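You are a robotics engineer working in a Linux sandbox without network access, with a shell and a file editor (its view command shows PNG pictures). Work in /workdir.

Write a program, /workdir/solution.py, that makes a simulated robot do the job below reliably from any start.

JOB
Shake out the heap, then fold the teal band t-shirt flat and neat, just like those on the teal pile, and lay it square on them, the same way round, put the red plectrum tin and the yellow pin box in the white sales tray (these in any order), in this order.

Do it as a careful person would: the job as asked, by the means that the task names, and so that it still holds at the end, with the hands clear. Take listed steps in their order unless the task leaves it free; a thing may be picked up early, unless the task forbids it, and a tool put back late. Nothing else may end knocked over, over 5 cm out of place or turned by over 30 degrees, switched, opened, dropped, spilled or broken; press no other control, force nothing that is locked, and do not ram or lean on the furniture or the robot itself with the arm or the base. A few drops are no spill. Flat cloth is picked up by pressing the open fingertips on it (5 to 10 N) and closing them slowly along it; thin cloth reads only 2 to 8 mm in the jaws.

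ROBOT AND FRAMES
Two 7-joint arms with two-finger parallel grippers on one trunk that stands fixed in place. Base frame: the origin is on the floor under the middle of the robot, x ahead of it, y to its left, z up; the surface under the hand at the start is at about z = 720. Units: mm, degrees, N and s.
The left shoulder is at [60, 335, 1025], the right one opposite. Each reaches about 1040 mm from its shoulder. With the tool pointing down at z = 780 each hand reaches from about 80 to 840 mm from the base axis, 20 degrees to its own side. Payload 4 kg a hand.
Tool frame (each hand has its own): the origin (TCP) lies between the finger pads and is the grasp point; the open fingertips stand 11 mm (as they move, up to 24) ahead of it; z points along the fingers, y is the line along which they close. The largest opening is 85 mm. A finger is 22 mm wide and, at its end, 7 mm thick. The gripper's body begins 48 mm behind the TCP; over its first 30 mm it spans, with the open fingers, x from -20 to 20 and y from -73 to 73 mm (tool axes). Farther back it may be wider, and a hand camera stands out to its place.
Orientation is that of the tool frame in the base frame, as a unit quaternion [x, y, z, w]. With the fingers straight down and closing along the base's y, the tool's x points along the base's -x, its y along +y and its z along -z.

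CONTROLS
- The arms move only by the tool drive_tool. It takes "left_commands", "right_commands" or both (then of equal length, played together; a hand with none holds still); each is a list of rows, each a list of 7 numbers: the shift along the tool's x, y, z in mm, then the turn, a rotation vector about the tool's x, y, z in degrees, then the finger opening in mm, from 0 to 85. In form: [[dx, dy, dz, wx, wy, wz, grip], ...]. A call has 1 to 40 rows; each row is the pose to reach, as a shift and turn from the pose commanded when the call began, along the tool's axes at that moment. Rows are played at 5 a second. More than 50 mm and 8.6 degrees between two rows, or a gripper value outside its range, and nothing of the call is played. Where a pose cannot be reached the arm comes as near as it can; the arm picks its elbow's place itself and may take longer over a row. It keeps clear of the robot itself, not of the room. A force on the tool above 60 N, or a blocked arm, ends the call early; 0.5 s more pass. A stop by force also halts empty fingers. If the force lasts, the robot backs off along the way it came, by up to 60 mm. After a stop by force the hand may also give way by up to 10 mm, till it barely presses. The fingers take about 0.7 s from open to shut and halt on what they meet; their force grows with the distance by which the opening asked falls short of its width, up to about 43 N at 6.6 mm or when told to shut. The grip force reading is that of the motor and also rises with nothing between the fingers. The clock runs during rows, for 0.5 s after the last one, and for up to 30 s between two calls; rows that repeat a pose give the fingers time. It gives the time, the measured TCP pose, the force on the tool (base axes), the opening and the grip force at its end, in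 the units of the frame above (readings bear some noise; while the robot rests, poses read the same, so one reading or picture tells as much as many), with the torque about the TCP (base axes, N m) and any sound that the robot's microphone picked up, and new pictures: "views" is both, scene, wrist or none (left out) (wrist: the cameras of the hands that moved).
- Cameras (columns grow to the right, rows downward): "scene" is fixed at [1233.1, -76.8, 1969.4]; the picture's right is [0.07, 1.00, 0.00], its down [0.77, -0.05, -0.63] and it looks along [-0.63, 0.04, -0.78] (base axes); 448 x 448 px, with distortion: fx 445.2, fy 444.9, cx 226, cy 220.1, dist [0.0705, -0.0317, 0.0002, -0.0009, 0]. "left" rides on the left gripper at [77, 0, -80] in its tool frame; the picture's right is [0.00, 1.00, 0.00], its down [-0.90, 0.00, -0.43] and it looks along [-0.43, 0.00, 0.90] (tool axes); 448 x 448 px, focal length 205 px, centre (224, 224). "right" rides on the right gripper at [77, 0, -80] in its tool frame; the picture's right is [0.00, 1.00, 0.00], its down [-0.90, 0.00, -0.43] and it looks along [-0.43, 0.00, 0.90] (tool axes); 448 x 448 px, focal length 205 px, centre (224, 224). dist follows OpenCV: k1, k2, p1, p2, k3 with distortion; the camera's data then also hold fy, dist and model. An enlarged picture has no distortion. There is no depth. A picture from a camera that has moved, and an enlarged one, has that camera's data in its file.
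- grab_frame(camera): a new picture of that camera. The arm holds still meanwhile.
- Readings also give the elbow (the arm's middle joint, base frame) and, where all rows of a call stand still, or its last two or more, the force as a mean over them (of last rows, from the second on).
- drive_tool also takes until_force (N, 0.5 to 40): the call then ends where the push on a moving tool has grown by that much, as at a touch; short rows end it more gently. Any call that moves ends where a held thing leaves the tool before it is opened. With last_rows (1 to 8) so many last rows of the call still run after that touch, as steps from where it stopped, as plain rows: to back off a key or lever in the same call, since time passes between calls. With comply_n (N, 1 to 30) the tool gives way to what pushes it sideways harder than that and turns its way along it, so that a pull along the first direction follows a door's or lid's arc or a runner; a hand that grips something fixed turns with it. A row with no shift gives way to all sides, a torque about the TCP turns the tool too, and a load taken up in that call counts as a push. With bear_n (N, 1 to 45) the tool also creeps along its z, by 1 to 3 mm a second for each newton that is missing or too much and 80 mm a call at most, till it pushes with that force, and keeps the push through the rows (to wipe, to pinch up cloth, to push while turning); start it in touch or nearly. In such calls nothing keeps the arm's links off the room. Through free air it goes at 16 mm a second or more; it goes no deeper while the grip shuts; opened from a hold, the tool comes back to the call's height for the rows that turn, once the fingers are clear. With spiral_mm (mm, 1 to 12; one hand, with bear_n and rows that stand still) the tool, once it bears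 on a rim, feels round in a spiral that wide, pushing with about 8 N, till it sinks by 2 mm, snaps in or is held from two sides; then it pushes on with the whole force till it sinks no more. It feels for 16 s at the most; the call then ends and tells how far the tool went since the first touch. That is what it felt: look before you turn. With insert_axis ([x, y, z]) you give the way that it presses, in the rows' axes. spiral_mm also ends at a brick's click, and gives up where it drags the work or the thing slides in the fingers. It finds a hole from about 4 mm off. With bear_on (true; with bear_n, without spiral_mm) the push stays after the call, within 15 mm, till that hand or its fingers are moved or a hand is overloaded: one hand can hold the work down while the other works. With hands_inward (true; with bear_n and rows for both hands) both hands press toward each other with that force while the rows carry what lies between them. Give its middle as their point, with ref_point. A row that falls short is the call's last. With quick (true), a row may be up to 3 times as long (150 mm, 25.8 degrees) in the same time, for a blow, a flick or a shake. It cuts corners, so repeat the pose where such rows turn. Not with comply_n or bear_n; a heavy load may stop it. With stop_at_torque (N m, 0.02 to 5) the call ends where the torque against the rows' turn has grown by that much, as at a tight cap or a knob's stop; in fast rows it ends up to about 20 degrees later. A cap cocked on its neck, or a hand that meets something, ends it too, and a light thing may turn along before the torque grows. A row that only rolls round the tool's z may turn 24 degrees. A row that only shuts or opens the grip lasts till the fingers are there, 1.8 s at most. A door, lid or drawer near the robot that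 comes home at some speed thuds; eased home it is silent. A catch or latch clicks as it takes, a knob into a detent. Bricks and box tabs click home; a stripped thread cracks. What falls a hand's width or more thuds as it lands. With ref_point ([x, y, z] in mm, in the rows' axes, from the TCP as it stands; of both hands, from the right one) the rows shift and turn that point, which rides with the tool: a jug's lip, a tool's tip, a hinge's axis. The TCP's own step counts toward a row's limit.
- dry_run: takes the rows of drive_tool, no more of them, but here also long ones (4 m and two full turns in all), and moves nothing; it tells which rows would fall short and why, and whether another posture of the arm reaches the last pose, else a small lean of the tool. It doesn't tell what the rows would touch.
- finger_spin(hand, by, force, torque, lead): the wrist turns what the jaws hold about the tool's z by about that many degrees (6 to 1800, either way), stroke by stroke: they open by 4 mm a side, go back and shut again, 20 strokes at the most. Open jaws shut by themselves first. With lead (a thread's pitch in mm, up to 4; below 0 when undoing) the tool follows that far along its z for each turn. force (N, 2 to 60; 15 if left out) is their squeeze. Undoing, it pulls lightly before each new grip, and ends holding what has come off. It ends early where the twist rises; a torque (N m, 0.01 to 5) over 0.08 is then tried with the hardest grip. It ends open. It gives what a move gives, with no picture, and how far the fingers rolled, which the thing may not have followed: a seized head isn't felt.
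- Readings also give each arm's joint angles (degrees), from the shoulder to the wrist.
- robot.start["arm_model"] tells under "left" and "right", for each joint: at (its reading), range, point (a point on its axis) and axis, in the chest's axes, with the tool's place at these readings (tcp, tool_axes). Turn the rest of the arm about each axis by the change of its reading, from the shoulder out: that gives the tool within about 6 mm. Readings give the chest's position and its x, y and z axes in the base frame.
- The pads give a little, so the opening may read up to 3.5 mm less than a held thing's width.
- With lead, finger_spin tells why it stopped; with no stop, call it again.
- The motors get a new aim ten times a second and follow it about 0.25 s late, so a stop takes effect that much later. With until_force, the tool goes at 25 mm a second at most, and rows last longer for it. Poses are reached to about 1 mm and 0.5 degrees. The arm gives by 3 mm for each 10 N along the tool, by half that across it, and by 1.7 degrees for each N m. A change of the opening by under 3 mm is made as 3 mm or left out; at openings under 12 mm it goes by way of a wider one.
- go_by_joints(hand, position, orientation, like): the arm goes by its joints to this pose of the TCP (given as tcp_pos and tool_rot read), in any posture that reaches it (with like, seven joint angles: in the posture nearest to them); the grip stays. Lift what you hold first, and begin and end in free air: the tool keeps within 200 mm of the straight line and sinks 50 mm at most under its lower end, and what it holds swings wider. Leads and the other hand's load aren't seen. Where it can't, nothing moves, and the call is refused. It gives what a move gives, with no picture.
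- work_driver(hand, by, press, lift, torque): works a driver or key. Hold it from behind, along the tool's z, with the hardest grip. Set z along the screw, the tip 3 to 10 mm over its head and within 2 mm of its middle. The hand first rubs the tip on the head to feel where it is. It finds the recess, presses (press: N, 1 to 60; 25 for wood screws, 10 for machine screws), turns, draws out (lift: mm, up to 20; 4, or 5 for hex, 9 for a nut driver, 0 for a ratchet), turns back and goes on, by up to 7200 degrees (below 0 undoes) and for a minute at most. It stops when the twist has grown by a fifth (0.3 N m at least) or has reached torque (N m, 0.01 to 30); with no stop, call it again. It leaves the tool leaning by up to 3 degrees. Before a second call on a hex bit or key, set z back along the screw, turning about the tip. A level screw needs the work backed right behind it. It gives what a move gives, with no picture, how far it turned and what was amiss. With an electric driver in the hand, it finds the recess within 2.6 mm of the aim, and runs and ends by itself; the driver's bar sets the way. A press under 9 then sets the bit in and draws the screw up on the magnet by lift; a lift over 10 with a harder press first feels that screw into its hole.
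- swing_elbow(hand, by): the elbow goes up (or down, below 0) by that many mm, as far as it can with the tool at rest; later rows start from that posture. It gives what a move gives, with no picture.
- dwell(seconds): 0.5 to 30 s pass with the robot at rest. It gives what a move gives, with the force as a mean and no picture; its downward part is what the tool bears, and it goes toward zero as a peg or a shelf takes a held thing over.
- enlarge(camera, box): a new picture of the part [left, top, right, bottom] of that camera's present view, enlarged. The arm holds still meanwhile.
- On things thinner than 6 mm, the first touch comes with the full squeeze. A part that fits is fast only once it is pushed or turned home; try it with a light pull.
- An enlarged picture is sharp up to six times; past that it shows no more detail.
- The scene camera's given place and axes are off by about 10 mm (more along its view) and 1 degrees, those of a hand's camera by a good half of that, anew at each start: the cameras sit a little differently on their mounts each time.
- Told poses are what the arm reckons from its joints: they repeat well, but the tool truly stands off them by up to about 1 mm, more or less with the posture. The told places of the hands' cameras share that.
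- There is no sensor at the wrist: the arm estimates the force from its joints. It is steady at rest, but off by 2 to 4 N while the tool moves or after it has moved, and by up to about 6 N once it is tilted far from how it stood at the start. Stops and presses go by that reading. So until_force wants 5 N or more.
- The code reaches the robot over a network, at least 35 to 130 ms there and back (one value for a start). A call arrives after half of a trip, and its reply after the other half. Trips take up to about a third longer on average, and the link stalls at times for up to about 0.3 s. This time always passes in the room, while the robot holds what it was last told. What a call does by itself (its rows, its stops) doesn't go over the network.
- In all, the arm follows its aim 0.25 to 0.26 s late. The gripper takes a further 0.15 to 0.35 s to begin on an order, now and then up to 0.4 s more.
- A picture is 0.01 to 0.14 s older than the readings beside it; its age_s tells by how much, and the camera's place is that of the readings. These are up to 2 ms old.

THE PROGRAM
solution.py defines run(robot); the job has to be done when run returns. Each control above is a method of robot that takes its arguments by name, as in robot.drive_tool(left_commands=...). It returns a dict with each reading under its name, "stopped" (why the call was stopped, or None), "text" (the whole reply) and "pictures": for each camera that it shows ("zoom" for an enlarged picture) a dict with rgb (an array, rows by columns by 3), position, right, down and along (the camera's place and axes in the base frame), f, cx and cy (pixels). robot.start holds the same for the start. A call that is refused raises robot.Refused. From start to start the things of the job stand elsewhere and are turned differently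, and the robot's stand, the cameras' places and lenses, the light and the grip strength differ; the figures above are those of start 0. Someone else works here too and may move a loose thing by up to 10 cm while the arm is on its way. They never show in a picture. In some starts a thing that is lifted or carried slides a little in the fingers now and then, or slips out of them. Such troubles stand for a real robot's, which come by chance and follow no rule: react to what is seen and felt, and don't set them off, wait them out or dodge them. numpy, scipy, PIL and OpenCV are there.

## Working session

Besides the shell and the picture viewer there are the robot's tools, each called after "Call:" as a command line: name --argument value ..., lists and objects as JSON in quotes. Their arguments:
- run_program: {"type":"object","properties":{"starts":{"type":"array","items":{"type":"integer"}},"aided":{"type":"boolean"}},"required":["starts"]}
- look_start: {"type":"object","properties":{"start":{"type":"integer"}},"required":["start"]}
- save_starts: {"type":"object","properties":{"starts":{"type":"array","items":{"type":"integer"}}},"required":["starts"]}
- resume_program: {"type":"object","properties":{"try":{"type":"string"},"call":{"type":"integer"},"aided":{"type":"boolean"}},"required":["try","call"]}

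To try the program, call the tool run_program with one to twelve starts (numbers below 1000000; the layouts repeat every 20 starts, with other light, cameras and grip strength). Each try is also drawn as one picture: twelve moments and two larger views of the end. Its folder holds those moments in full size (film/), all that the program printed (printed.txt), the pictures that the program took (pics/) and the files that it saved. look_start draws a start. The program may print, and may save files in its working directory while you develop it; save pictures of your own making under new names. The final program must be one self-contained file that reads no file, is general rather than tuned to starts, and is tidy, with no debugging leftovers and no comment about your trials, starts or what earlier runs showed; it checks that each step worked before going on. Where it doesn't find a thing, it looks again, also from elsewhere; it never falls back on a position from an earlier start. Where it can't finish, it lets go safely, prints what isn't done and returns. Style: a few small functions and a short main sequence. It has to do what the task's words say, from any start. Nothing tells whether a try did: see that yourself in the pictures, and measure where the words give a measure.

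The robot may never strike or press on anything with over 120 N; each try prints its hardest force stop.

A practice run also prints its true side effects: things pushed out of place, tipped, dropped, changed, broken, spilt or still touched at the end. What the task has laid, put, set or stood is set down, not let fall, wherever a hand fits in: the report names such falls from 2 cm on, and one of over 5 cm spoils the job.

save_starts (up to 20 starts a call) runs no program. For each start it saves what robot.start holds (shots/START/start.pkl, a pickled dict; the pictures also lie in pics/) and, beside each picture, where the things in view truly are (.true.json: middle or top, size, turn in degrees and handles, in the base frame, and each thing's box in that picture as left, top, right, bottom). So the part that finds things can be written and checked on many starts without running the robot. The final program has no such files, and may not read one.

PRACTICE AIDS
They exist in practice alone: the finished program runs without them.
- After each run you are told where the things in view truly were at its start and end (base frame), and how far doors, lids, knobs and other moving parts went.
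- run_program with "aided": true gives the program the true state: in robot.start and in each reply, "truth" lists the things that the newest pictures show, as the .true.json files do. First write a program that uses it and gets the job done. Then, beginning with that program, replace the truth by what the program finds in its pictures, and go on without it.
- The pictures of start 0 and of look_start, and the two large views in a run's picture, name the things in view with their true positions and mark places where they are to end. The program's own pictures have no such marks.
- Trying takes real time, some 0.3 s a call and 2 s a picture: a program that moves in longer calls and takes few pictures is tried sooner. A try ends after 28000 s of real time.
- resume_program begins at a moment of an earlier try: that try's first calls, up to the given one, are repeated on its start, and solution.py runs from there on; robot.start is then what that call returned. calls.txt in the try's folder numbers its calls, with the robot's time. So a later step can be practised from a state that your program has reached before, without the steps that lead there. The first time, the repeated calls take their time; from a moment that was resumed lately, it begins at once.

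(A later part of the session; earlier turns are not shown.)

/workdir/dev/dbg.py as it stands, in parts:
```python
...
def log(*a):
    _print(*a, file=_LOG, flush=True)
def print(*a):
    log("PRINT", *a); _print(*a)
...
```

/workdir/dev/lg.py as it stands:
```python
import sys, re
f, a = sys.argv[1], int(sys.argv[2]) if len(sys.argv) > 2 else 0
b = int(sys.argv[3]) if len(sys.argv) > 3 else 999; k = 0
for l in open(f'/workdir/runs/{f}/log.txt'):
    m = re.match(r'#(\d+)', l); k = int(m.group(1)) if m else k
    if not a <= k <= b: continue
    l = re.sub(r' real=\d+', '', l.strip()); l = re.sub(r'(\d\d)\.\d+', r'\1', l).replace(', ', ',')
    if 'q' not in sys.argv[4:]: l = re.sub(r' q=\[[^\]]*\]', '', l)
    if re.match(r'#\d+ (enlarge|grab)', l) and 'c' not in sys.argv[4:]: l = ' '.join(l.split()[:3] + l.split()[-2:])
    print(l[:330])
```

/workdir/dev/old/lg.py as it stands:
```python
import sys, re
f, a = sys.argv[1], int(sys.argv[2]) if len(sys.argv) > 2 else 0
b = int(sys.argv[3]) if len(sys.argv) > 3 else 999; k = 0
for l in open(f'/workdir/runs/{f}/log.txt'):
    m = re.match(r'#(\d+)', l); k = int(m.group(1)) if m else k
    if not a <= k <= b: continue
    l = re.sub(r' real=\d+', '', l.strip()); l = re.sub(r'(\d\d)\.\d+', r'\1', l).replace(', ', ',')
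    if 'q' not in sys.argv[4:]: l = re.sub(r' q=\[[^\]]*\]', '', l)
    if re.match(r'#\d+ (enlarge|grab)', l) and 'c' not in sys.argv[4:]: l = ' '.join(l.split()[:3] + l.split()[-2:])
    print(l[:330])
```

Call:
run_program --starts '[1,4,7,9,13,18]' --aided true

```text
start 1: the program ran to its end; ended at 243 s after 133 calls; force stops 0; side effects: none; picture: runs/036_start1/film.png
truly, at the start (base frame, mm): teal band t-shirt middle [663.0, 411.0, 751.0], its own corners (two of the hem, then the upper outer ends) [[666.0, 343.0, 722.0], [661.0, 401.0, 721.0], [761.0, 446.0, 721.0], [589.0, 356.0, 721.0]], the middle of its top edge [671.0, 511.0, 722.0], 20% lying open; red plectrum tin middle [644.0, -385.0, 758.0], turned -101.0 degrees; tray top [632.0, -489.0, 752.0], turned -101.0 degrees; yellow pin box middle [659.0, -319.0, 759.0], turned -101.0 degrees; white sales tray middle [632.0, -489.0, 756.0], turned -101.0 degrees; folded teal t-shirt middle [804.0, -458.0, 800.0], turned -100.0 degrees; black merch board middle [759.0, -449.0, 734.0], turned -101.0 degrees; folded teal t-shirt middle [809.0, -462.0, 779.0], turned -99.0 degrees; folded teal t-shirt middle [802.0, -466.0, 758.0], turned -102.0 degrees
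truly, at the end (base frame, mm): teal band t-shirt middle [844.0, -13.0, 734.0], its own corners (two of the hem, then the upper outer ends) [[863.0, 139.0, 722.0], [866.0, -119.0, 721.0], [892.0, -6.0, 733.0], [924.0, -1.0, 725.0]], the middle of its top edge [861.0, -21.0, 752.0], 32% lying open; red plectrum tin middle [628.0, -512.0, 762.0], turned -102.0 degrees; tray top [632.0, -489.0, 752.0], turned -101.0 degrees; yellow pin box middle [637.0, -458.0, 763.0], turned -100.0 degrees; white sales tray middle [632.0, -489.0, 756.0], turned -101.0 degrees
truly, parts that move: badge die slide slides from 0 (shut) to 100 (open) mm: 0 at the start, 0 to 0 on the way, 0 at the end
The folded shirt measures 194 x 269 mm, those on the pile 214 x 186 mm.
Starting the shirt again, as the folded shirt is not like those on the pile.
GAVE UP the shirt is not folded and on the pile

start 4: the program ran to its end; ended at 314 s after 157 calls; force stops 0; side effects: none; picture: runs/036_start4/film.png
truly, at the start (base frame, mm): teal band t-shirt middle [520.0, 545.0, 751.0], its own corners (two of the hem, then the upper outer ends) [[525.0, 478.0, 722.0], [518.0, 536.0, 722.0], [617.0, 584.0, 721.0], [448.0, 487.0, 721.0]], the middle of its top edge [525.0, 646.0, 722.0], 20% lying open; red plectrum tin middle [507.0, -289.0, 758.0], turned -99.0 degrees; tray top [497.0, -393.0, 752.0], turned -99.0 degrees; yellow pin box middle [520.0, -223.0, 759.0], turned -99.0 degrees; blue lead plug middle [720.0, 397.0, 727.0], turned -178.0 degrees; folded teal t-shirt middle [668.0, -359.0, 800.0], turned -99.0 degrees; folded teal t-shirt middle [673.0, -361.0, 779.0], turned -98.0 degrees; white sales tray middle [497.0, -393.0, 756.0], turned -99.0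 degrees; black merch board middle [623.0, -351.0, 734.0], turned -99.0 degrees; folded teal t-shirt middle [667.0, -367.0, 758.0], turned -101.0 degrees; blue lead plug middle [790.0, 397.0, 727.0], turned -1.0 degrees; blue jack lead middle [756.0, 550.0, 724.0]; red lead plug middle [870.0, 397.0, 727.0], turned -1.0 degrees
truly, at the end (base frame, mm): teal band t-shirt middle [657.0, -354.0, 824.0], its own corners (two of the hem, then the upper outer ends) [[727.0, -334.0, 821.0], [693.0, -390.0, 822.0], [705.0, -336.0, 816.0], [722.0, -336.0, 821.0]], the middle of its top edge [768.0, -361.0, 812.0], 27% lying open; red plectrum tin middle [493.0, -418.0, 762.0], turned -101.0 degrees; tray top [497.0, -393.0, 752.0], turned -99.0 degrees; yellow pin box middle [502.0, -362.0, 763.0], turned -99.0 degrees; white sales tray middle [497.0, -393.0, 756.0], turned -99.0 degrees; folded teal t-shirt middle [668.0, -359.0, 800.0], turned -99.0 degrees; folded teal t-shirt middle [674.0, -361.0, 779.0], turned -98.0 degrees; folded teal t-shirt middle [667.0, -367.0, 758.0], turned -101.0 degrees; black merch board middle [623.0, -351.0, 734.0], turned -99.0 degrees
The folded shirt measures 219 x 187 mm, those on the pile 216 x 188 mm.

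start 7: the program ran to its end; ended at 324 s after 173 calls; force stops 0; side effects: none; picture: runs/036_start7/film.png
truly, at the start (base frame, mm): teal band t-shirt middle [388.0, 468.0, 751.0], its own corners (two of the hem, then the upper outer ends) [[390.0, 400.0, 722.0], [386.0, 459.0, 721.0], [486.0, 501.0, 721.0], [313.0, 414.0, 721.0]], the middle of its top edge [398.0, 568.0, 722.0], 21% lying open; red plectrum tin middle [387.0, -318.0, 758.0], turned -101.0 degrees; tray top [375.0, -422.0, 752.0], turned -101.0 degrees; yellow pin box middle [402.0, -252.0, 759.0], turned -101.0 degrees; folded teal t-shirt middle [546.0, -391.0, 800.0], turned -100.0 degrees; folded teal t-shirt middle [552.0, -395.0, 779.0], turned -99.0 degrees; folded teal t-shirt middle [545.0, -399.0, 758.0], turned -102.0 degrees; black merch board middle [502.0, -382.0, 734.0], turned -101.0 degrees; blue lead plug middle [570.0, 347.0, 727.0], turned -178.0 degrees; white sales tray middle [375.0, -422.0, 756.0], turned -101.0 degrees; blue lead plug middle [640.0, 347.0, 727.0], turned -1.0 degrees; red lead plug middle [720.0, 347.0, 727.0], turned -1.0 degrees; red lead plug middle [780.0, 347.0, 727.0], turned -178.0 degrees; blue jack lead middle [606.0, 500.0, 724.0]
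truly, at the end (base frame, mm): teal band t-shirt middle [534.0, -380.0, 824.0], its own corners (two of the hem, then the upper outer ends) [[602.0, -361.0, 819.0], [569.0, -426.0, 818.0], [523.0, -383.0, 819.0], [555.0, -423.0, 826.0]], the middle of its top edge [646.0, -406.0, 812.0], 28% lying open; red plectrum tin middle [371.0, -448.0, 762.0], turned -97.0 degrees; tray top [375.0, -422.0, 752.0], turned -101.0 degrees; yellow pin box middle [380.0, -392.0, 763.0], turned -101.0 degrees; folded teal t-shirt middle [547.0, -392.0, 800.0], turned -100.0 degrees; folded teal t-shirt middle [552.0, -395.0, 779.0], turned -99.0 degrees; white sales tray middle [375.0, -422.0, 756.0], turned -101.0 degrees; folded teal t-shirt middle [545.0, -399.0, 758.0], turned -102.0 degrees; black merch board middle [502.0, -382.0, 734.0], turned -101.0 degrees; blue jack lead middle [606.0, 500.0, 724.0]
truly, parts that move: badge die slide slides from 0 (shut) to 100 (open) mm: 0 at the start, 0 to 0 on the way, 0 at the end
The folded shirt measures 213 x 190 mm, those on the pile 213 x 185 mm.
Trying again, as the red plectrum tin is not in the fingers.

start 9: the program ran to its end; ended at 156 s after 93 calls; force stops 0; side effects: none; picture: runs/036_start9/film.png
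truly, at the start (base frame, mm): teal band t-shirt middle [371.0, 114.0, 751.0], its own corners (two of the hem, then the upper outer ends) [[374.0, 46.0, 722.0], [369.0, 105.0, 721.0], [469.0, 148.0, 721.0], [297.0, 59.0, 721.0]], the middle of its top edge [380.0, 214.0, 722.0], 20% lying open; red plectrum tin middle [378.0, -721.0, 758.0], turned -74.0 degrees; tray top [414.0, -818.0, 752.0], turned -74.0 degrees; yellow pin box middle [361.0, -654.0, 759.0], turned -74.0 degrees; folded teal t-shirt middle [553.0, -714.0, 800.0], turned -73.0 degrees; folded teal t-shirt middle [558.0, -706.0, 779.0], turned -72.0 degrees; blue lead plug middle [570.0, -53.0, 727.0], turned -178.0 degrees; folded teal t-shirt middle [554.0, -712.0, 758.0], turned -75.0 degrees; black merch board middle [509.0, -726.0, 734.0], turned -74.0 degrees; blue lead plug middle [640.0, -53.0, 727.0], turned -1.0 degrees; white sales tray middle [414.0, -818.0, 756.0], turned -74.0 degrees; blue jack lead middle [606.0, 100.0, 724.0]; red lead plug middle [720.0, -53.0, 727.0], turned -1.0 degrees
truly, at the end (base frame, mm): teal band t-shirt middle [471.0, -260.0, 733.0], its own corners (two of the hem, then the upper outer ends) [[432.0, -111.0, 721.0], [428.0, -399.0, 722.0], [527.0, -406.0, 734.0], [548.0, -95.0, 732.0]], the middle of its top edge [528.0, -259.0, 732.0], 33% lying open; red plectrum tin middle [422.0, -844.0, 762.0], turned -73.0 degrees; tray top [413.0, -817.0, 752.0], turned -74.0 degrees; yellow pin box middle [405.0, -790.0, 763.0], turned -74.0 degrees; folded teal t-shirt middle [553.0, -714.0, 800.0], turned -73.0 degrees; white sales tray middle [413.0, -817.0, 756.0], turned -74.0 degrees; folded teal t-shirt middle [558.0, -707.0, 779.0], turned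 -72.0 degrees; folded teal t-shirt middle [555.0, -712.0, 758.0], turned -75.0 degrees; black merch board middle [509.0, -726.0, 734.0], turned -74.0 degrees
Starting the shirt again, as a hand stopped 448 mm short.
GAVE UP the shirt is not folded and on the pile

start 13: the program ran to its end; ended at 312 s after 173 calls; force stops 0; side effects: none; picture: runs/036_start13/film.png
truly, at the start (base frame, mm): teal band t-shirt middle [682.0, 372.0, 751.0], its own corners (two of the hem, then the upper outer ends) [[692.0, 304.0, 722.0], [681.0, 362.0, 722.0], [776.0, 417.0, 721.0], [614.0, 309.0, 721.0]], the middle of its top edge [679.0, 473.0, 722.0], 20% lying open; red plectrum tin middle [652.0, -436.0, 758.0], turned -75.0 degrees; tray top [686.0, -535.0, 752.0], turned -75.0 degrees; yellow pin box middle [637.0, -370.0, 759.0], turned -75.0 degrees; white sales tray middle [686.0, -535.0, 756.0], turned -75.0 degrees; folded teal t-shirt middle [828.0, -434.0, 800.0], turned -75.0 degrees; black merch board middle [784.0, -444.0, 734.0], turned -75.0 degrees; folded teal t-shirt middle [833.0, -425.0, 779.0], turned -74.0 degrees; folded teal t-shirt middle [829.0, -431.0, 758.0], turned -76.0 degrees
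truly, at the end (base frame, mm): teal band t-shirt middle [811.0, -426.0, 825.0], its own corners (two of the hem, then the upper outer ends) [[845.0, -384.0, 823.0], [863.0, -472.0, 819.0], [812.0, -437.0, 815.0], [864.0, -402.0, 816.0]], the middle of its top edge [906.0, -408.0, 812.0], 27% lying open; red plectrum tin middle [690.0, -546.0, 762.0], turned -72.0 degrees; tray top [683.0, -520.0, 752.0], turned -74.0 degrees; yellow pin box middle [674.0, -493.0, 763.0], turned -73.0 degrees; white sales tray middle [683.0, -520.0, 756.0], turned -74.0 degrees
The folded shirt measures 215 x 178 mm, those on the pile 213 x 187 mm.

start 18: the program ran to its end; ended at 308 s after 155 calls; force stops 0; side effects: none; picture: runs/036_start18/film.png
truly, at the start (base frame, mm): teal band t-shirt middle [327.0, 638.0, 751.0], its own corners (two of the hem, then the upper outer ends) [[326.0, 571.0, 722.0], [325.0, 629.0, 721.0], [427.0, 667.0, 721.0], [250.0, 588.0, 721.0]], the middle of its top edge [342.0, 738.0, 722.0], 20% lying open; red plectrum tin middle [308.0, -187.0, 758.0], turned -96.0 degrees; tray top [304.0, -292.0, 752.0], turned -96.0 degrees; yellow pin box middle [318.0, -120.0, 759.0], turned -96.0 degrees; folded teal t-shirt middle [473.0, -248.0, 800.0], turned -96.0 degrees; folded teal t-shirt middle [478.0, -248.0, 779.0], turned -95.0 degrees; folded teal t-shirt middle [472.0, -256.0, 758.0], turned -98.0 degrees; black merch board middle [428.0, -243.0, 734.0], turned -96.0 degrees; blue lead plug middle [520.0, 497.0, 727.0], turned -178.0 degrees; white sales tray middle [304.0, -292.0, 756.0], turned -96.0 degrees; blue lead plug middle [590.0, 497.0, 727.0], turned -1.0 degrees; blue jack lead middle [556.0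, 650.0, 724.0]; red lead plug middle [670.0, 497.0, 727.0], turned -1.0 degrees
truly, at the end (base frame, mm): teal band t-shirt middle [468.0, -248.0, 824.0], its own corners (two of the hem, then the upper outer ends) [[518.0, -230.0, 819.0], [517.0, -290.0, 818.0], [434.0, -276.0, 815.0], [502.0, -244.0, 824.0]], the middle of its top edge [573.0, -283.0, 812.0], 27% lying open; red plectrum tin middle [304.0, -318.0, 762.0], turned -94.0 degrees; tray top [304.0, -292.0, 752.0], turned -96.0 degrees; yellow pin box middle [305.0, -262.0, 763.0], turned -98.0 degrees; folded teal t-shirt middle [473.0, -249.0, 800.0], turned -96.0 degrees; folded teal t-shirt middle [479.0, -248.0, 779.0], turned -95.0 degrees; folded teal t-shirt middle [472.0, -256.0, 758.0], turned -98.0 degrees; blue jack lead middle [556.0, 650.0, 724.0]; white sales tray middle [304.0, -292.0, 756.0], turned -96.0 degrees; black merch board middle [428.0, -243.0, 734.0], turned -96.0 degrees; blue lead plug middle [520.0, 497.0, 727.0], turned -178.0 degrees
The folded shirt measures 192 x 194 mm, those on the pile 213 x 185 mm.
```

```bash
cd /workdir; python dev/show.py 036_start1,036_start4,036_start7,036_start13,036_start18,036_start9 6 300 0 'lay_flat/look|fold|find_packet'
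```

```text
(no output)
```

View /workdir/v/b.png

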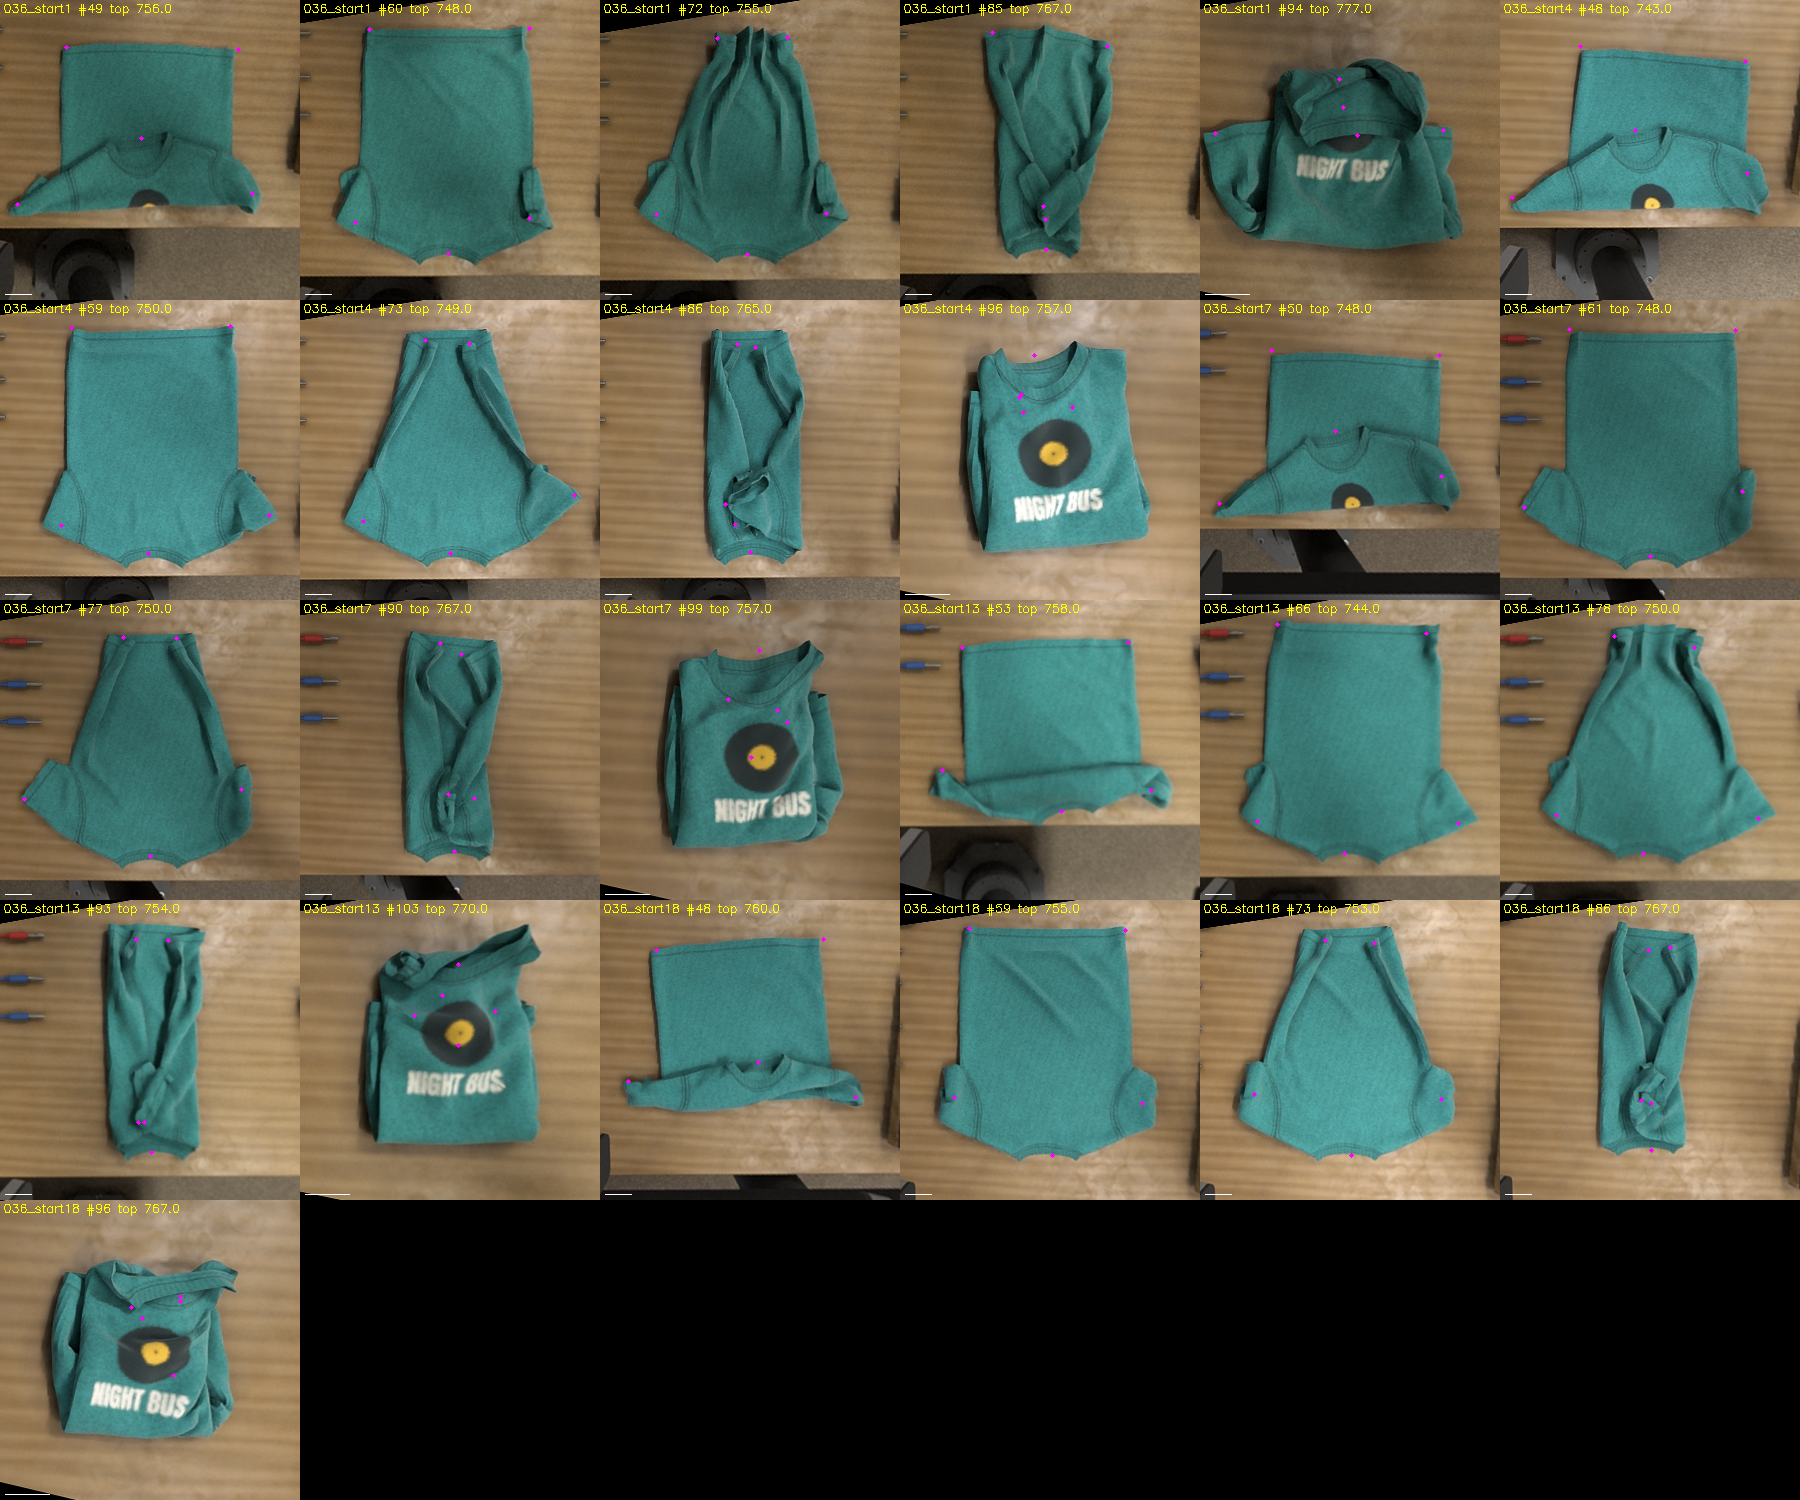

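```bash
cd /workdir && for r in 033_start0 033_start15 035_start1 035_start2 035_start13 036_start1 036_start4 036_start7 036_start13 036_start18; do echo $r; grep -E "^(pinched|widths)" runs/$r/log.txt | sed 's/array//g' | cut -c1-200; done; python dev/lg.py 036_start9 40 52 q | cut -c1-420; grep -h "go_by\|REFUSED\|ease" runs/036*/log.txt | cut -c1-300
```

```text
033_start0
pinched [([393., 127.]), ([392., 122.])]
pinched [([125., 202.]), ([115., 195.])]
widths [(30, 92, -90), (100, 96, -93), (170, 101, -89), (250, 102, -84), (330, 98, -79), (400, 85, -73)] -3 429
033_start15
pinched [([393., 122.]), ([394., 123.])]
pinched [([ 91., 169.]), ([119., 207.])]
widths [(30, 91, -89), (100, 83, -90), (170, 87, -88), (250, 86, -89), (330, 81, -88), (400, 70, -88)] 6 437
035_start1
pinched [([391., 129.]), ([391., 131.])]
pinched [([105., 168.]), ([117., 168.])]
widths [(30, 66, -92), (100, 77, -91), (170, 86, -85), (250, 96, -82), (330, 97, -85), (400, 82, -102)] -2 415
035_start2
pinched [([392., 128.]), ([392., 135.])]
pinched [([106., 174.]), ([ 98., 168.])]
widths [(30, 80, -90), (100, 85, -91), (170, 88, -90), (250, 92, -92), (330, 91, -89), (400, 90, -86)] 7 435
035_start13
pinched [([393., 125.]), ([391., 126.])]
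pinched [([ 90., 161.]), ([135., 180.])]
widths [(30, 70, -86), (100, 75, -93), (170, 81, -87), (250, 86, -82), (330, 92, -76), (400, 115, -71)] 13 432
036_start1
pinched [([392., 125.]), ([392., 117.])]
pinched [([108., 165.]), ([ 90., 161.])]
widths [(30, 69, -71), (100, 78, -69), (170, 80, -96), (250, 79, -113), (330, 99, -121), (400, 106, -124)] 2 430
036_start4
pinched [([389., 127.]), ([394., 129.])]
pinched [([ 93., 169.]), ([125., 203.])]
widths [(30, 70, -88), (100, 78, -94), (170, 79, -92), (250, 77, -91), (330, 73, -93), (400, 71, -77)] 2 439
036_start7
pinched [([392., 124.]), ([388., 126.])]
pinched [([127., 209.]), ([118., 150.])]
widths [(30, 73, -81), (100, 76, -80), (170, 75, -73), (250, 81, -82), (330, 78, -95), (400, 73, -91)] 5 429
036_start13
pinched [([382., 122.]), ([381., 119.])]
pinched [([101., 167.]), ([ 97., 184.])]
widths [(30, 65, -87), (100, 73, -83), (170, 77, -79), (250, 83, -76), (330, 85, -78), (400, 86, -78)] -2 427
036_start18
pinched [([389., 124.]), ([392., 120.])]
pinched [([ 89., 167.]), ([114., 166.])]
widths [(30, 75, -81), (100, 72, -76), (170, 72, -76), (250, 70, -88), (330, 65, -99), (400, 53, -97)] -5 423
#40 t=73 n=3 r [344,-351,745] F[0.0,0.0,3.5] o=35 q=[-149,-49,-123,136,-76,41,-2] @shake_out/string_out/pinch_tips/pinch
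#41 t=75 n=9 r [343,-351,746] F[-1.6,-0.8,6.4] o=4.8 q=[-149,-49,-122,136,-77,41,-1] @shake_out/string_out/pinch_tips/pinch
#42 t=79 n=9 l [506,-41,1142] F[0.0,-0.9,-0.6] o=2.9 q=[17,37,-43,45,15,93,-49] r [502,-464,1140] F[-0.6,0.2,1.1] o=4.8 q=[-172,-24,-118,72,-38,96,48] @shake_out/spread
#43 t=82 n=10 l [506,-41,1142] F[0.1,-0.6,-0.5] o=2.9 q=[16,37,-43,46,15,93,-48] r [502,-465,1139] F[0.9,-1.2,0.0] o=4.8 q=[-171,-24,-116,73,-38,96,49] @shake_out/spread/shake
#44 enlarge scene 1132 @shake_out/spread/snap
#45 t=85 n=16 l [702,-37,1121] F[-0.3,-0.6,-0.5] o=2.9 q=[12,47,-40,37,20,72,-35] r [696,-463,1120] F[-0.5,-0.5,0.1] o=4.8 q=[-175,-54,-84,50,-90,108,44] !right hand out of reach,approached as far as the arm can: row 4 (row 4: joint 1 at its end (1 is at the shoulder); short by 5.0 mm and 0.0 degrees) @shake_out/spread
#46 t=85 n=1 l [702,-37,1120] F[-0.4,-0.8,-0.5] o=2.9 q=[12,47,-40,37,20,72,-35] r [696,-463,1120] F[-0.6,-0.6,0.1] o=4.8 q=[-176,-54,-84,50,-90,108,44] @shake_out/spread/arrive
PRINT Starting the shirt again,as a hand stopped 448 mm short.
#47 t=88 n=10 l [505,-124,885] F[0.8,-1.0,-0.5] o=2.9 q=[32,54,-33,57,28,72,-61] r [507,-385,848] F[0.7,-1.5,0.5] o=4.8 q=[-145,-71,-84,102,-71,91,69] !left hand out of reach,approached as far as the arm can: row 9 (row 9: the arm would meet the other arm; short by 36 mm and 1.0 degrees) @set_down
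#48 t=89 n=1 l [505,-125,885] F[0.7,-1.1,-0.4] o=2.9 q=[32,54,-33,57,28,72,-61] r [507,-385,848] F[0.7,-1.5,0.5] o=4.8 q=[-145,-71,-84,102,-71,91,69] @set_down/arrive
#49 t=91 n=5 l [505,-126,955] F[0.3,-0.4,0.5] o=50 q=[35,54,-33,44,26,87,-57] r [507,-386,918] F[0.6,0.3,1.4] o=49 q=[-145,-66,-79,96,-64,97,65] @set_down
#50 t=94 n=7 l [462,260,1087] F[0.5,-2.3,-0.1] o=85 q=[-16,13,-35,87,10,78,-31] r [472,-608,1051] F[1.1,-0.7,1.0] o=85 q=[-175,-48,-88,75,-50,97,48] !right hand out of reach,approached as far as the arm can: row 5 (row 5: joint 1 at its end (1 is at the shoulder); short by 74 mm and 8.0 degrees) @set_down/ease
#51 t=95 n=1 l [462,259,1087] F[0.8,-2.5,-0.3] o=85 q=[-16,13,-35,87,10,78,-32] r [472,-608,1051] F[1.2,-0.6,1.0] o=85 q=[-175,-48,-88,75,-50,97,48] @set_down/ease/arrive
#52 t=102 n=0 r [437,-822,1124] F[0.2,-0.9,0.4] o=85 q=[-43,40,29,36,-20,98,8] @set_down/ease/untwist
PRINT GAVE UP the shirt is not folded and on the pile
#110 t=208.7 real=1369 n=2 r [619.1, -511.1, 780.9] F[-4.1, 1.5, 2.2] o=42.0 q=[-36, 48, -26, 100, 50, 19, -34] !stopped in row 2 (right hand): the force on the tool changed by as much as was asked; the commanded pose now lies on the row's line, as far along as the tool got @fill_tray/release/creep
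#111 t=212.1 real=1374 n=8 r [617.8, -511.9, 889.8] F[-0.8, 0.5, -0.6] o=50.4 q=[-44, 39, -39, 96, 39, 34, -23] @fill_tray/release
#125 t=230.4 real=1410 n=2 r [629.3, -456.2, 782.2] F[-1.6, 1.7, 1.7] o=33.9 q=[-26, 46, -20, 101, 47, 17, -39] !stopped in row 2 (right hand): the force on the tool changed by as much as was asked; the commanded pose now lies on the row's line, as far along as the tool got @fill_tray/release/creep
#126 t=233.7 real=1415 n=8 r [628.2, -456.7, 890.8] F[-0.6, 3.1, -1.2] o=42.0 q=[-35, 37, -34, 97, 37, 33, -28] @fill_tray/release
#150 t=278.5 real=1797 n=2 r [680.7, -547.2, 785.4] F[1.3, 0.0, 1.9] o=42.1 q=[-24, 52, 5, 79, -34, 37, 68] !stopped in row 2 (right hand): the force on the tool changed by as much as was asked; the commanded pose now lies on the row's line, as far along as the tool got @fill_tray/release/creep
#151 t=281.9 real=1806 n=8 r [680.6, -548.5, 894.0] F[0.4, -0.3, -1.4] o=50.4 q=[-22, 44, 9, 74, -29, 50, 60] @fill_tray/release
#165 t=300.2 real=1850 n=1 r [664.9, -496.1, 780.9] F[-0.6, 0.3, 2.3] o=34.0 q=[-20, 49, 3, 88, -34, 29, 67] !stopped in row 1 (right hand): the force on the tool changed by as much as was asked; the commanded pose now lies on the row's line, as far along as the tool got @fill_tray/release/creep
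#166 t=302.8 real=1857 n=8 r [665.2, -496.0, 890.1] F[1.6, -1.8, -1.0] o=42.1 q=[-18, 40, 8, 84, -28, 43, 58] @fill_tray/release
#107 t=226.3 real=1631 n=10 l [437.9, 687.7, 1125.4] F[-0.6, -1.9, -0.1] o=85.0 q=[-64, 28, -37, 61, -163, -89, 169] r [440.4, -452.8, 1124.6] F[0.3, -0.5, -1.5] o=85.3 q=[127, -6, 145, 88, 3, 79, 0] @stack/carry/let_go/ease
#108 t=239.7 real=1647 n=0 l [437.4, 686.6, 1124.2] F[0.2, -1.4, -0.9] o=85.0 q=[-28, 24, 27, 64, -12, 88, 9] @stack/carry/let_go/ease/untwist
#109 t=246.6 real=1655 n=0 r [440.2, -452.8, 1124.1] F[0.9, 0.1, 0.2] o=85.3 q=[-9, 5, 10, 87, -1, 79, 2] @stack/carry/let_go/ease/untwist
#132 t=277.7 real=1716 n=2 r [302.8, -316.0, 786.9] F[0.8, 0.6, 0.3] o=42.8 q=[-11, 30, -24, 137, 38, 26, -54] !stopped in row 2 (right hand): the force on the tool changed by as much as was asked; the commanded pose now lies on the row's line, as far along as the tool got @fill_tray/release/creep
#133 t=279.9 real=1719 n=8 r [304.3, -315.8, 896.9] F[0.8, 1.0, 0.6] o=51.1 q=[-27, 13, -40, 129, 15, 49, -31] @fill_tray/release
#147 t=296.7 real=1763 n=3 r [306.9, -259.0, 791.8] F[0.0, -0.6, 0.8] o=34.6 q=[-119, -36, -125, 137, -47, 29, 25] !stopped in row 2 (right hand): the force on the tool changed by as much as was asked; the commanded pose now lies on the row's line, as far along as the tool got @fill_tray/release/cre
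#148 t=298.8 real=1772 n=8 r [307.2, -258.8, 901.9] F[1.8, 0.4, -2.0] o=42.8 q=[-96, -26, -98, 128, -22, 50, 5] @fill_tray/release
#108 t=230.8 real=1589 n=11 l [444.2, 608.2, 1123.2] F[0.2, 0.1, 0.9] o=85.2 q=[-2, 22, 55, 73, -20, 88, 18] r [434.7, -454.8, 1122.9] F[0.5, -0.5, -2.0] o=85.2 q=[48, 26, 101, 89, 150, -89, -145] @stack/carry/let_go/ease
#109 t=243.1 real=1602 n=0 r [435.2, -454.2, 1123.4] F[-2.4, -0.3, -2.0] o=85.2 q=[-13, 5, 6, 88, -1, 79, 2] @stack/carry/let_go/ease/untwist
#134 t=279.6 real=1669 n=2 r [485.0, -416.5, 781.6] F[-0.8, -0.2, 0.6] o=42.0 q=[-8, 34, 7, 131, 33, -9, -30] !stopped in row 2 (right hand): the force on the tool changed by as much as was asked; the commanded pose now lies on the row's line, as far along as the tool got @fill_tray/release/creep
#135 t=282.1 real=1673 n=8 r [484.5, -416.5, 891.8] F[-0.5, 0.8, -0.9] o=50.9 q=[-33, 19, -25, 124, 27, 17, -24] @fill_tray/release
#149 t=303.0 real=1717 n=2 r [493.4, -360.4, 781.7] F[-0.1, -0.5, 0.4] o=34.1 q=[19, 37, 29, 131, 63, -16, -73] !stopped in row 2 (right hand): the force on the tool changed by as much as was asked; the commanded pose now lies on the row's line, as far along as the tool got @fill_tray/release/creep
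#150 t=306.6 real=1723 n=8 r [492.8, -360.9, 892.0] F[0.0, -0.3, -1.9] o=42.0 q=[-32, 22, -38, 124, 48, 23, -52] @fill_tray/release
#29 t=45.1 real=193 n=4 l [435.6, 537.0, 1122.1] F[0.4, 1.6, -1.8] o=85.3 q=[-159, -31, -89, 80, -36, 94, 37] @shake_out/string_out/let_go/ease
#30 t=52.1 real=201 n=0 l [436.5, 535.7, 1122.7] F[1.1, 1.1, -0.6] o=85.3 q=[-17, 10, 14, 82, -3, 81, 4] @shake_out/string_out/let_go/ease/untwist
#112 t=227.3 real=1646 n=10 l [585.2, -302.2, 980.3] F[0.2, 0.8, -2.6] o=26.1 q=[41, 61, -39, 34, -141, -62, 127] r [559.8, -482.9, 966.7] F[0.2, 1.1, -0.6] o=25.5 q=[153, -29, 175, 84, 175, -62, -165] !right hand out of reach, approached as far as the arm can: row 2 (row 2: joint 3, 5 at its end (1
#113 t=228.8 real=1647 n=1 l [585.2, -302.2, 980.3] F[0.0, 1.1, -2.4] o=85.3 q=[41, 61, -39, 34, -141, -62, 127] r [559.6, -483.1, 966.9] F[0.2, 1.0, -0.7] o=85.3 q=[153, -29, 175, 84, 175, -62, -165] @stack/carry/let_go/ease/arrive
#114 t=237.7 real=1657 n=0 l [435.8, 536.1, 1123.2] F[0.9, 1.0, -1.2] o=85.3 q=[-17, 10, 15, 81, -3, 82, 4] @stack/carry/let_go/ease/untwist
#115 t=248.4 real=1668 n=0 r [434.4, -461.9, 1122.9] F[-1.0, 0.1, -1.0] o=85.3 q=[-9, 5, 12, 88, -1, 79, 2] @stack/carry/let_go/ease/untwist
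#136 t=274.1 real=1708 n=8 r [384.4, -316.5, 889.1] F[-0.1, 0.6, -1.0] o=42.3 q=[-3, 11, -12, 130, 16, 31, -32] @fill_tray/release
#150 t=292.2 real=1753 n=2 r [366.3, -448.1, 782.6] F[-1.0, 0.7, 0.9] o=42.0 q=[-35, 30, -12, 138, 50, 3, -36] !stopped in row 2 (right hand): the force on the tool changed by as much as was asked; the commanded pose now lies on the row's line, as far along as the tool got @fill_tray/release/creep
#151 t=294.4 real=1758 n=8 r [365.6, -448.0, 892.1] F[0.3, -0.4, -0.1] o=50.8 q=[-72, 18, -57, 129, 24, 32, -12] @fill_tray/release
#165 t=312.6 real=1806 n=2 r [376.8, -391.5, 784.3] F[-0.4, -0.8, 0.3] o=33.9 q=[-154, -40, -122, 138, -81, 35, 86] !stopped in row 2 (right hand): the force on the tool changed by as much as was asked; the commanded pose now lies on the row's line, as far along as the tool got @fill_tray/release/cr
#166 t=314.7 real=1813 n=8 r [375.8, -391.0, 894.1] F[0.4, 0.2, -0.9] o=42.0 q=[-133, -27, -99, 130, -45, 45, 53] @fill_tray/release
#50 t=94.4 real=736 n=7 l [462.2, 260.0, 1087.6] F[0.5, -2.3, -0.1] o=85.2 q=[-16, 13, -35, 87, 10, 78, -31] r [472.8, -608.9, 1051.5] F[1.1, -0.7, 1.0] o=85.2 q=[-175, -48, -88, 75, -50, 97, 48] !right hand out of reach, approached as far as the arm can: row 5 (row 5: joint 1 at its end (1 is at th
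#51 t=95.2 real=737 n=1 l [462.2, 259.5, 1087.4] F[0.8, -2.5, -0.3] o=85.2 q=[-16, 13, -35, 87, 10, 78, -32] r [472.9, -608.7, 1051.3] F[1.2, -0.6, 1.0] o=85.2 q=[-175, -48, -88, 75, -50, 97, 48] @set_down/ease/arrive
#52 t=102.7 real=747 n=0 r [437.0, -822.6, 1124.0] F[0.2, -0.9, 0.4] o=85.2 q=[-43, 40, 29, 36, -20, 98, 8] @set_down/ease/untwist
#70 t=123.8 real=796 n=2 r [413.8, -847.3, 784.5] F[0.3, -0.4, 2.7] o=42.0 q=[-81, 61, -32, 69, 7, 51, 78] !stopped in row 2 (right hand): the force on the tool changed by as much as was asked; the commanded pose now lies on the row's line, as far along as the tool got @fill_tray/release/creep
#71 t=126.3 real=802 n=8 r [413.2, -846.9, 894.1] F[-0.2, 2.2, -0.3] o=50.4 q=[-81, 52, -33, 64, 5, 64, 75] @fill_tray/release
#85 t=145.0 real=839 n=1 r [396.5, -793.7, 780.8] F[-0.6, 0.1, 3.2] o=34.0 q=[-81, 54, -28, 84, 1, 41, 80] !stopped in row 1 (right hand): the force on the tool changed by as much as was asked; the commanded pose now lies on the row's line, as far along as the tool got @fill_tray/release/creep
#86 t=147.4 real=844 n=8 r [396.5, -792.5, 890.4] F[0.3, -0.4, 0.8] o=42.8 q=[-82, 45, -30, 80, -1, 54, 78] @fill_tray/release
```

```bash
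cd /workdir && python dev/show.py 036_start1,036_start4,036_start7,036_start13,036_start18 5 340 0 'shake|stack/snap|side_view'
```

```text
(no output)
```

View /workdir/v/b.png

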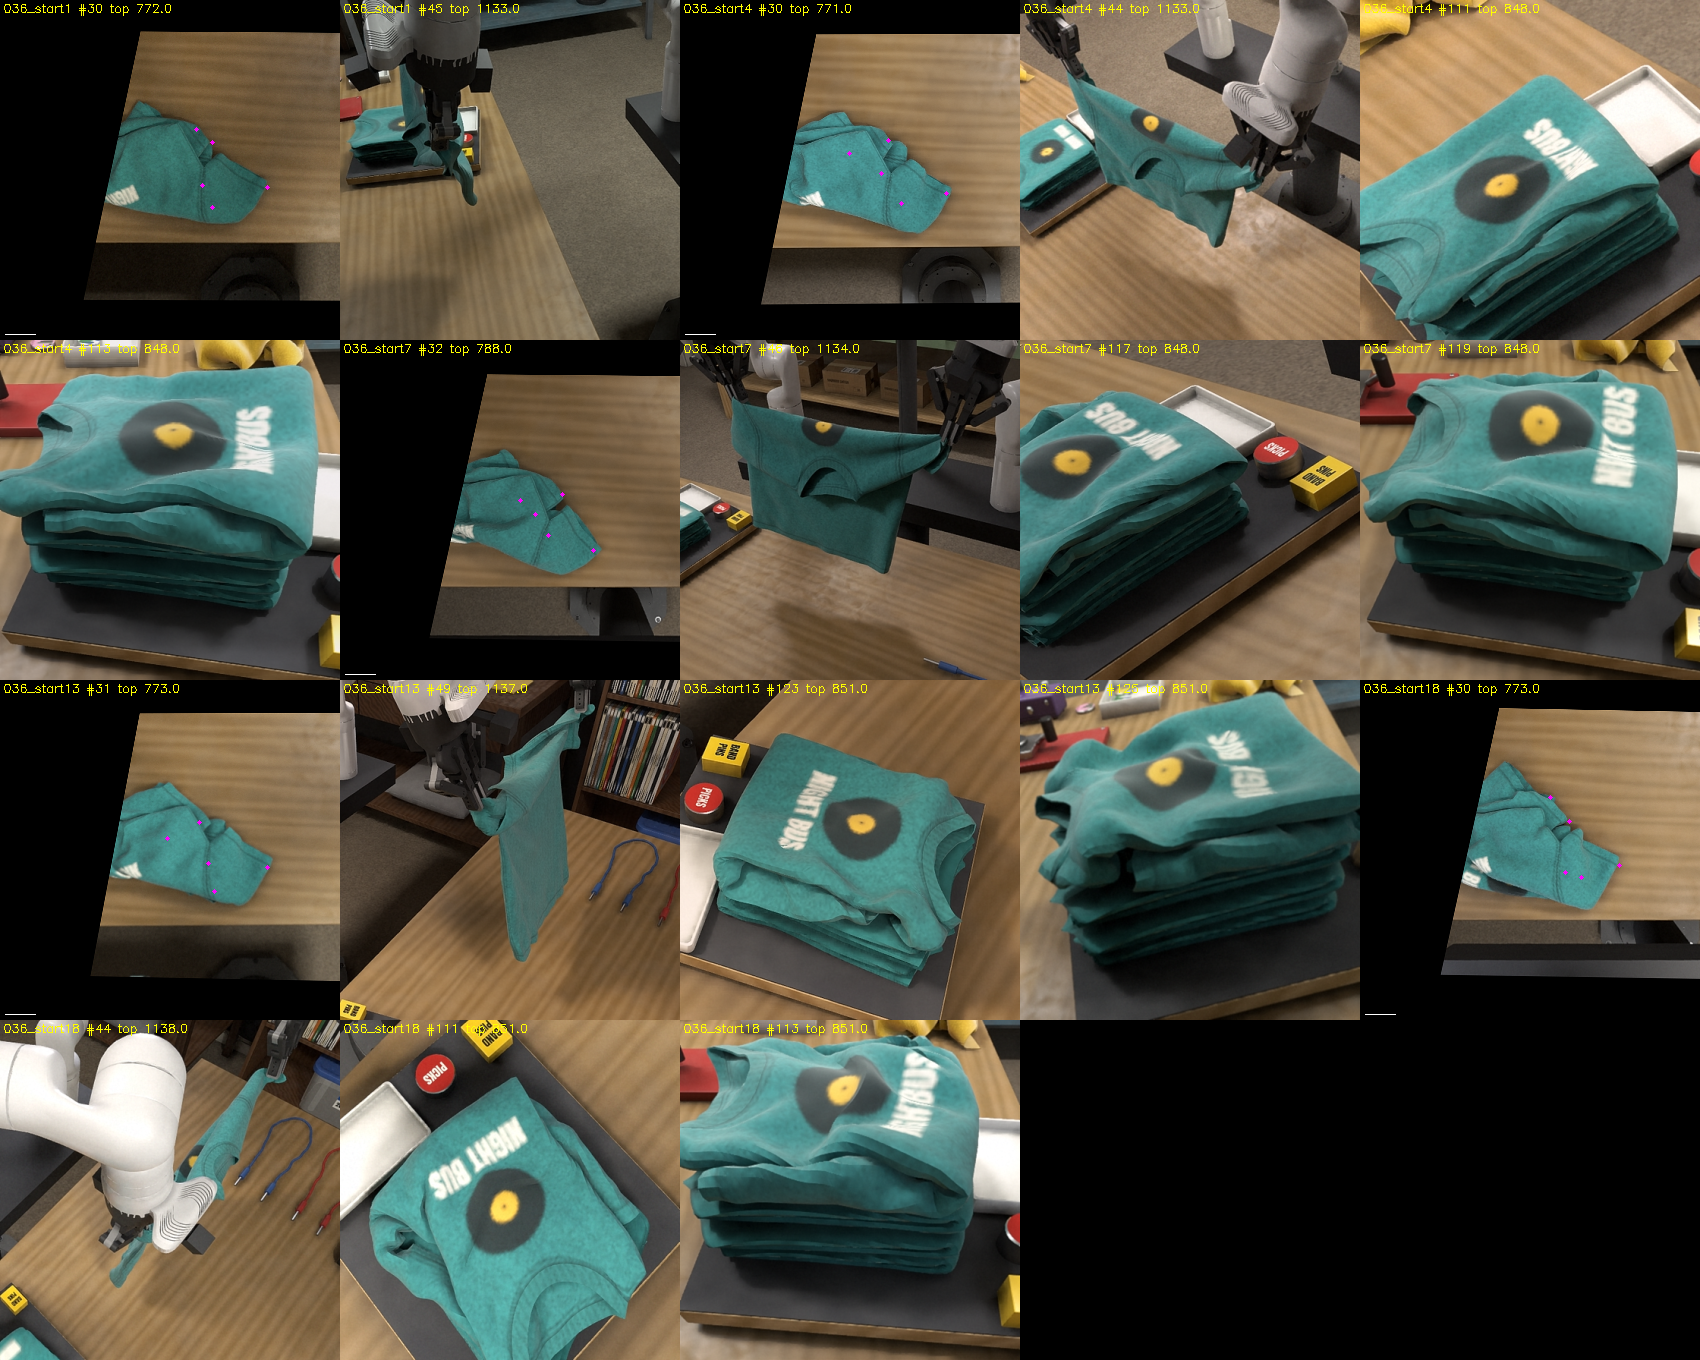

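```bash
cd /workdir && cat > dev/tw.py <<'E'
import sys,re,glob
for f in sorted(glob.glob(f'/workdir/runs/{sys.argv[1]}/log.txt')):
    prev={}
    for l in open(f):
        for h,pos,q in re.findall(r' ([lr]) (\[[^\]]*\]) F\[[^\]]*\] o=\S+ q=(\[[^\]]*\])',l):
            q=eval(q); pos=[round(v) for v in eval(pos)]
            tw=('S' if max(abs(q[0]),abs(q[2]))>110 else '')+('W' if abs(q[4])>105 else '')
            if tw and tw!=prev.get(h,('',))[0]: print(f.split('/')[-2],l.split()[0],h,tw,prev[h][1:],'->',pos,q,l.split('@')[-1].strip()[-40:])
            prev[h]=(tw,pos,q)
E
python dev/tw.py '03[356]*' | sed 's/, /,/g'
```

```text
033_start0 #107 r W ([640,-520,846],[0,55,56,87,103,-72,-103]) -> [641,-549,920] [-4,51,58,79,110,-79,-110] stack/carry/let_go
033_start0 #119 r SW ([374,-458,991],[48,25,100,116,148,-68,-114]) -> [314,-463,1071] [62,26,128,111,153,-84,-106] fill_tray/find_thing
033_start0 #121 r W ([314,-463,1071],[62,26,128,111,153,-84,-106]) -> [374,-404,991] [58,33,110,118,142,-74,-112] fill_tray/find_thing
033_start0 #129 r W ([438,-531,781],[3,49,60,130,85,-55,-56]) -> [437,-531,891] [14,34,74,125,110,-54,-78] fill_tray/release
033_start0 #134 r SW ([380,-510,990],[32,32,97,111,140,-75,-100]) -> [375,-338,991] [66,46,119,119,135,-85,-112] fill_tray/find_thing
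033_start0 #145 r W ([437,-475,896],[30,46,94,129,105,-69,-78]) -> [378,-509,990] [29,44,108,112,131,-86,-89] fill_tray/find_thing
033_start0 #151 r SW ([379,-509,990],[29,43,107,111,132,-86,-89]) -> [433,-542,1125] [20,47,115,82,128,-109,-129] 
033_start15 #106 l W ([446,-262,1006],[62,42,-23,78,-104,-60,61]) -> [592,-259,848] [38,65,-39,50,-125,-53,102] stack/carry
033_start15 #106 r S ([454,-389,1008],[69,-39,76,139,55,12,-30]) -> [596,-387,846] [121,-55,115,106,55,34,-26] stack/carry
033_start15 #111 r S ([437,-455,1124],[98,-11,106,89,12,80,-10]) -> [467,-321,1106] [121,-18,102,89,20,81,-20] stack/find/look
033_start7 #4 l S ([277,518,1070],[-74,-7,-14,111,-18,73,133]) -> [431,408,1030] [-140,-52,-76,91,-41,98,-52] _job_init/survey
033_start7 #15 l S ([399,174,1160],[-82,-14,-74,90,-31,86,-1]) -> [446,36,773] [-111,-60,-118,97,-59,63,3] _job_init/survey/feel_top
033_start7 #27 l S ([407,-8,1103],[-100,-36,-102,69,-38,96,32]) -> [413,244,769] [-128,-53,-115,121,-66,53,67] shake_out/string_out
033_start7 #31 l S ([342,6,1038],[-79,-36,-93,91,-34,80,-14]) -> [327,35,749] [-115,-43,-150,115,-40,32,106] shake_out/string_out/pinch_tips/pinch
033_start7 #141 r S ([376,-392,896],[-65,22,-67,129,36,38,-38]) -> [310,-410,991] [-118,19,-115,123,21,59,-17] fill_tray/find_thing
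033_start9 #154 r S ([303,-678,991],[-107,46,-87,94,42,79,36]) -> [246,-700,1072] [-116,43,-94,84,38,92,46] fill_tray/find_thing
035_start13 #49 l W ([702,151,1120],[-5,45,-42,37,14,86,-20]) -> [721,63,745] [26,66,-15,95,131,52,-152] lay_flat/lay_from_hem/pinchTraceback (most recent call last):
  File "/workdir/dev/tw.py", line 8, in <module>
    if tw and tw!=prev.get(h,('',))[0]: print(f.split('/')[-2],l.split()[0],h,tw,prev[h][1:],'->',pos,q,l.split('@')[-1].strip()[-40:])
                                                                                 ~~~~^^^
KeyError: 'l'
```

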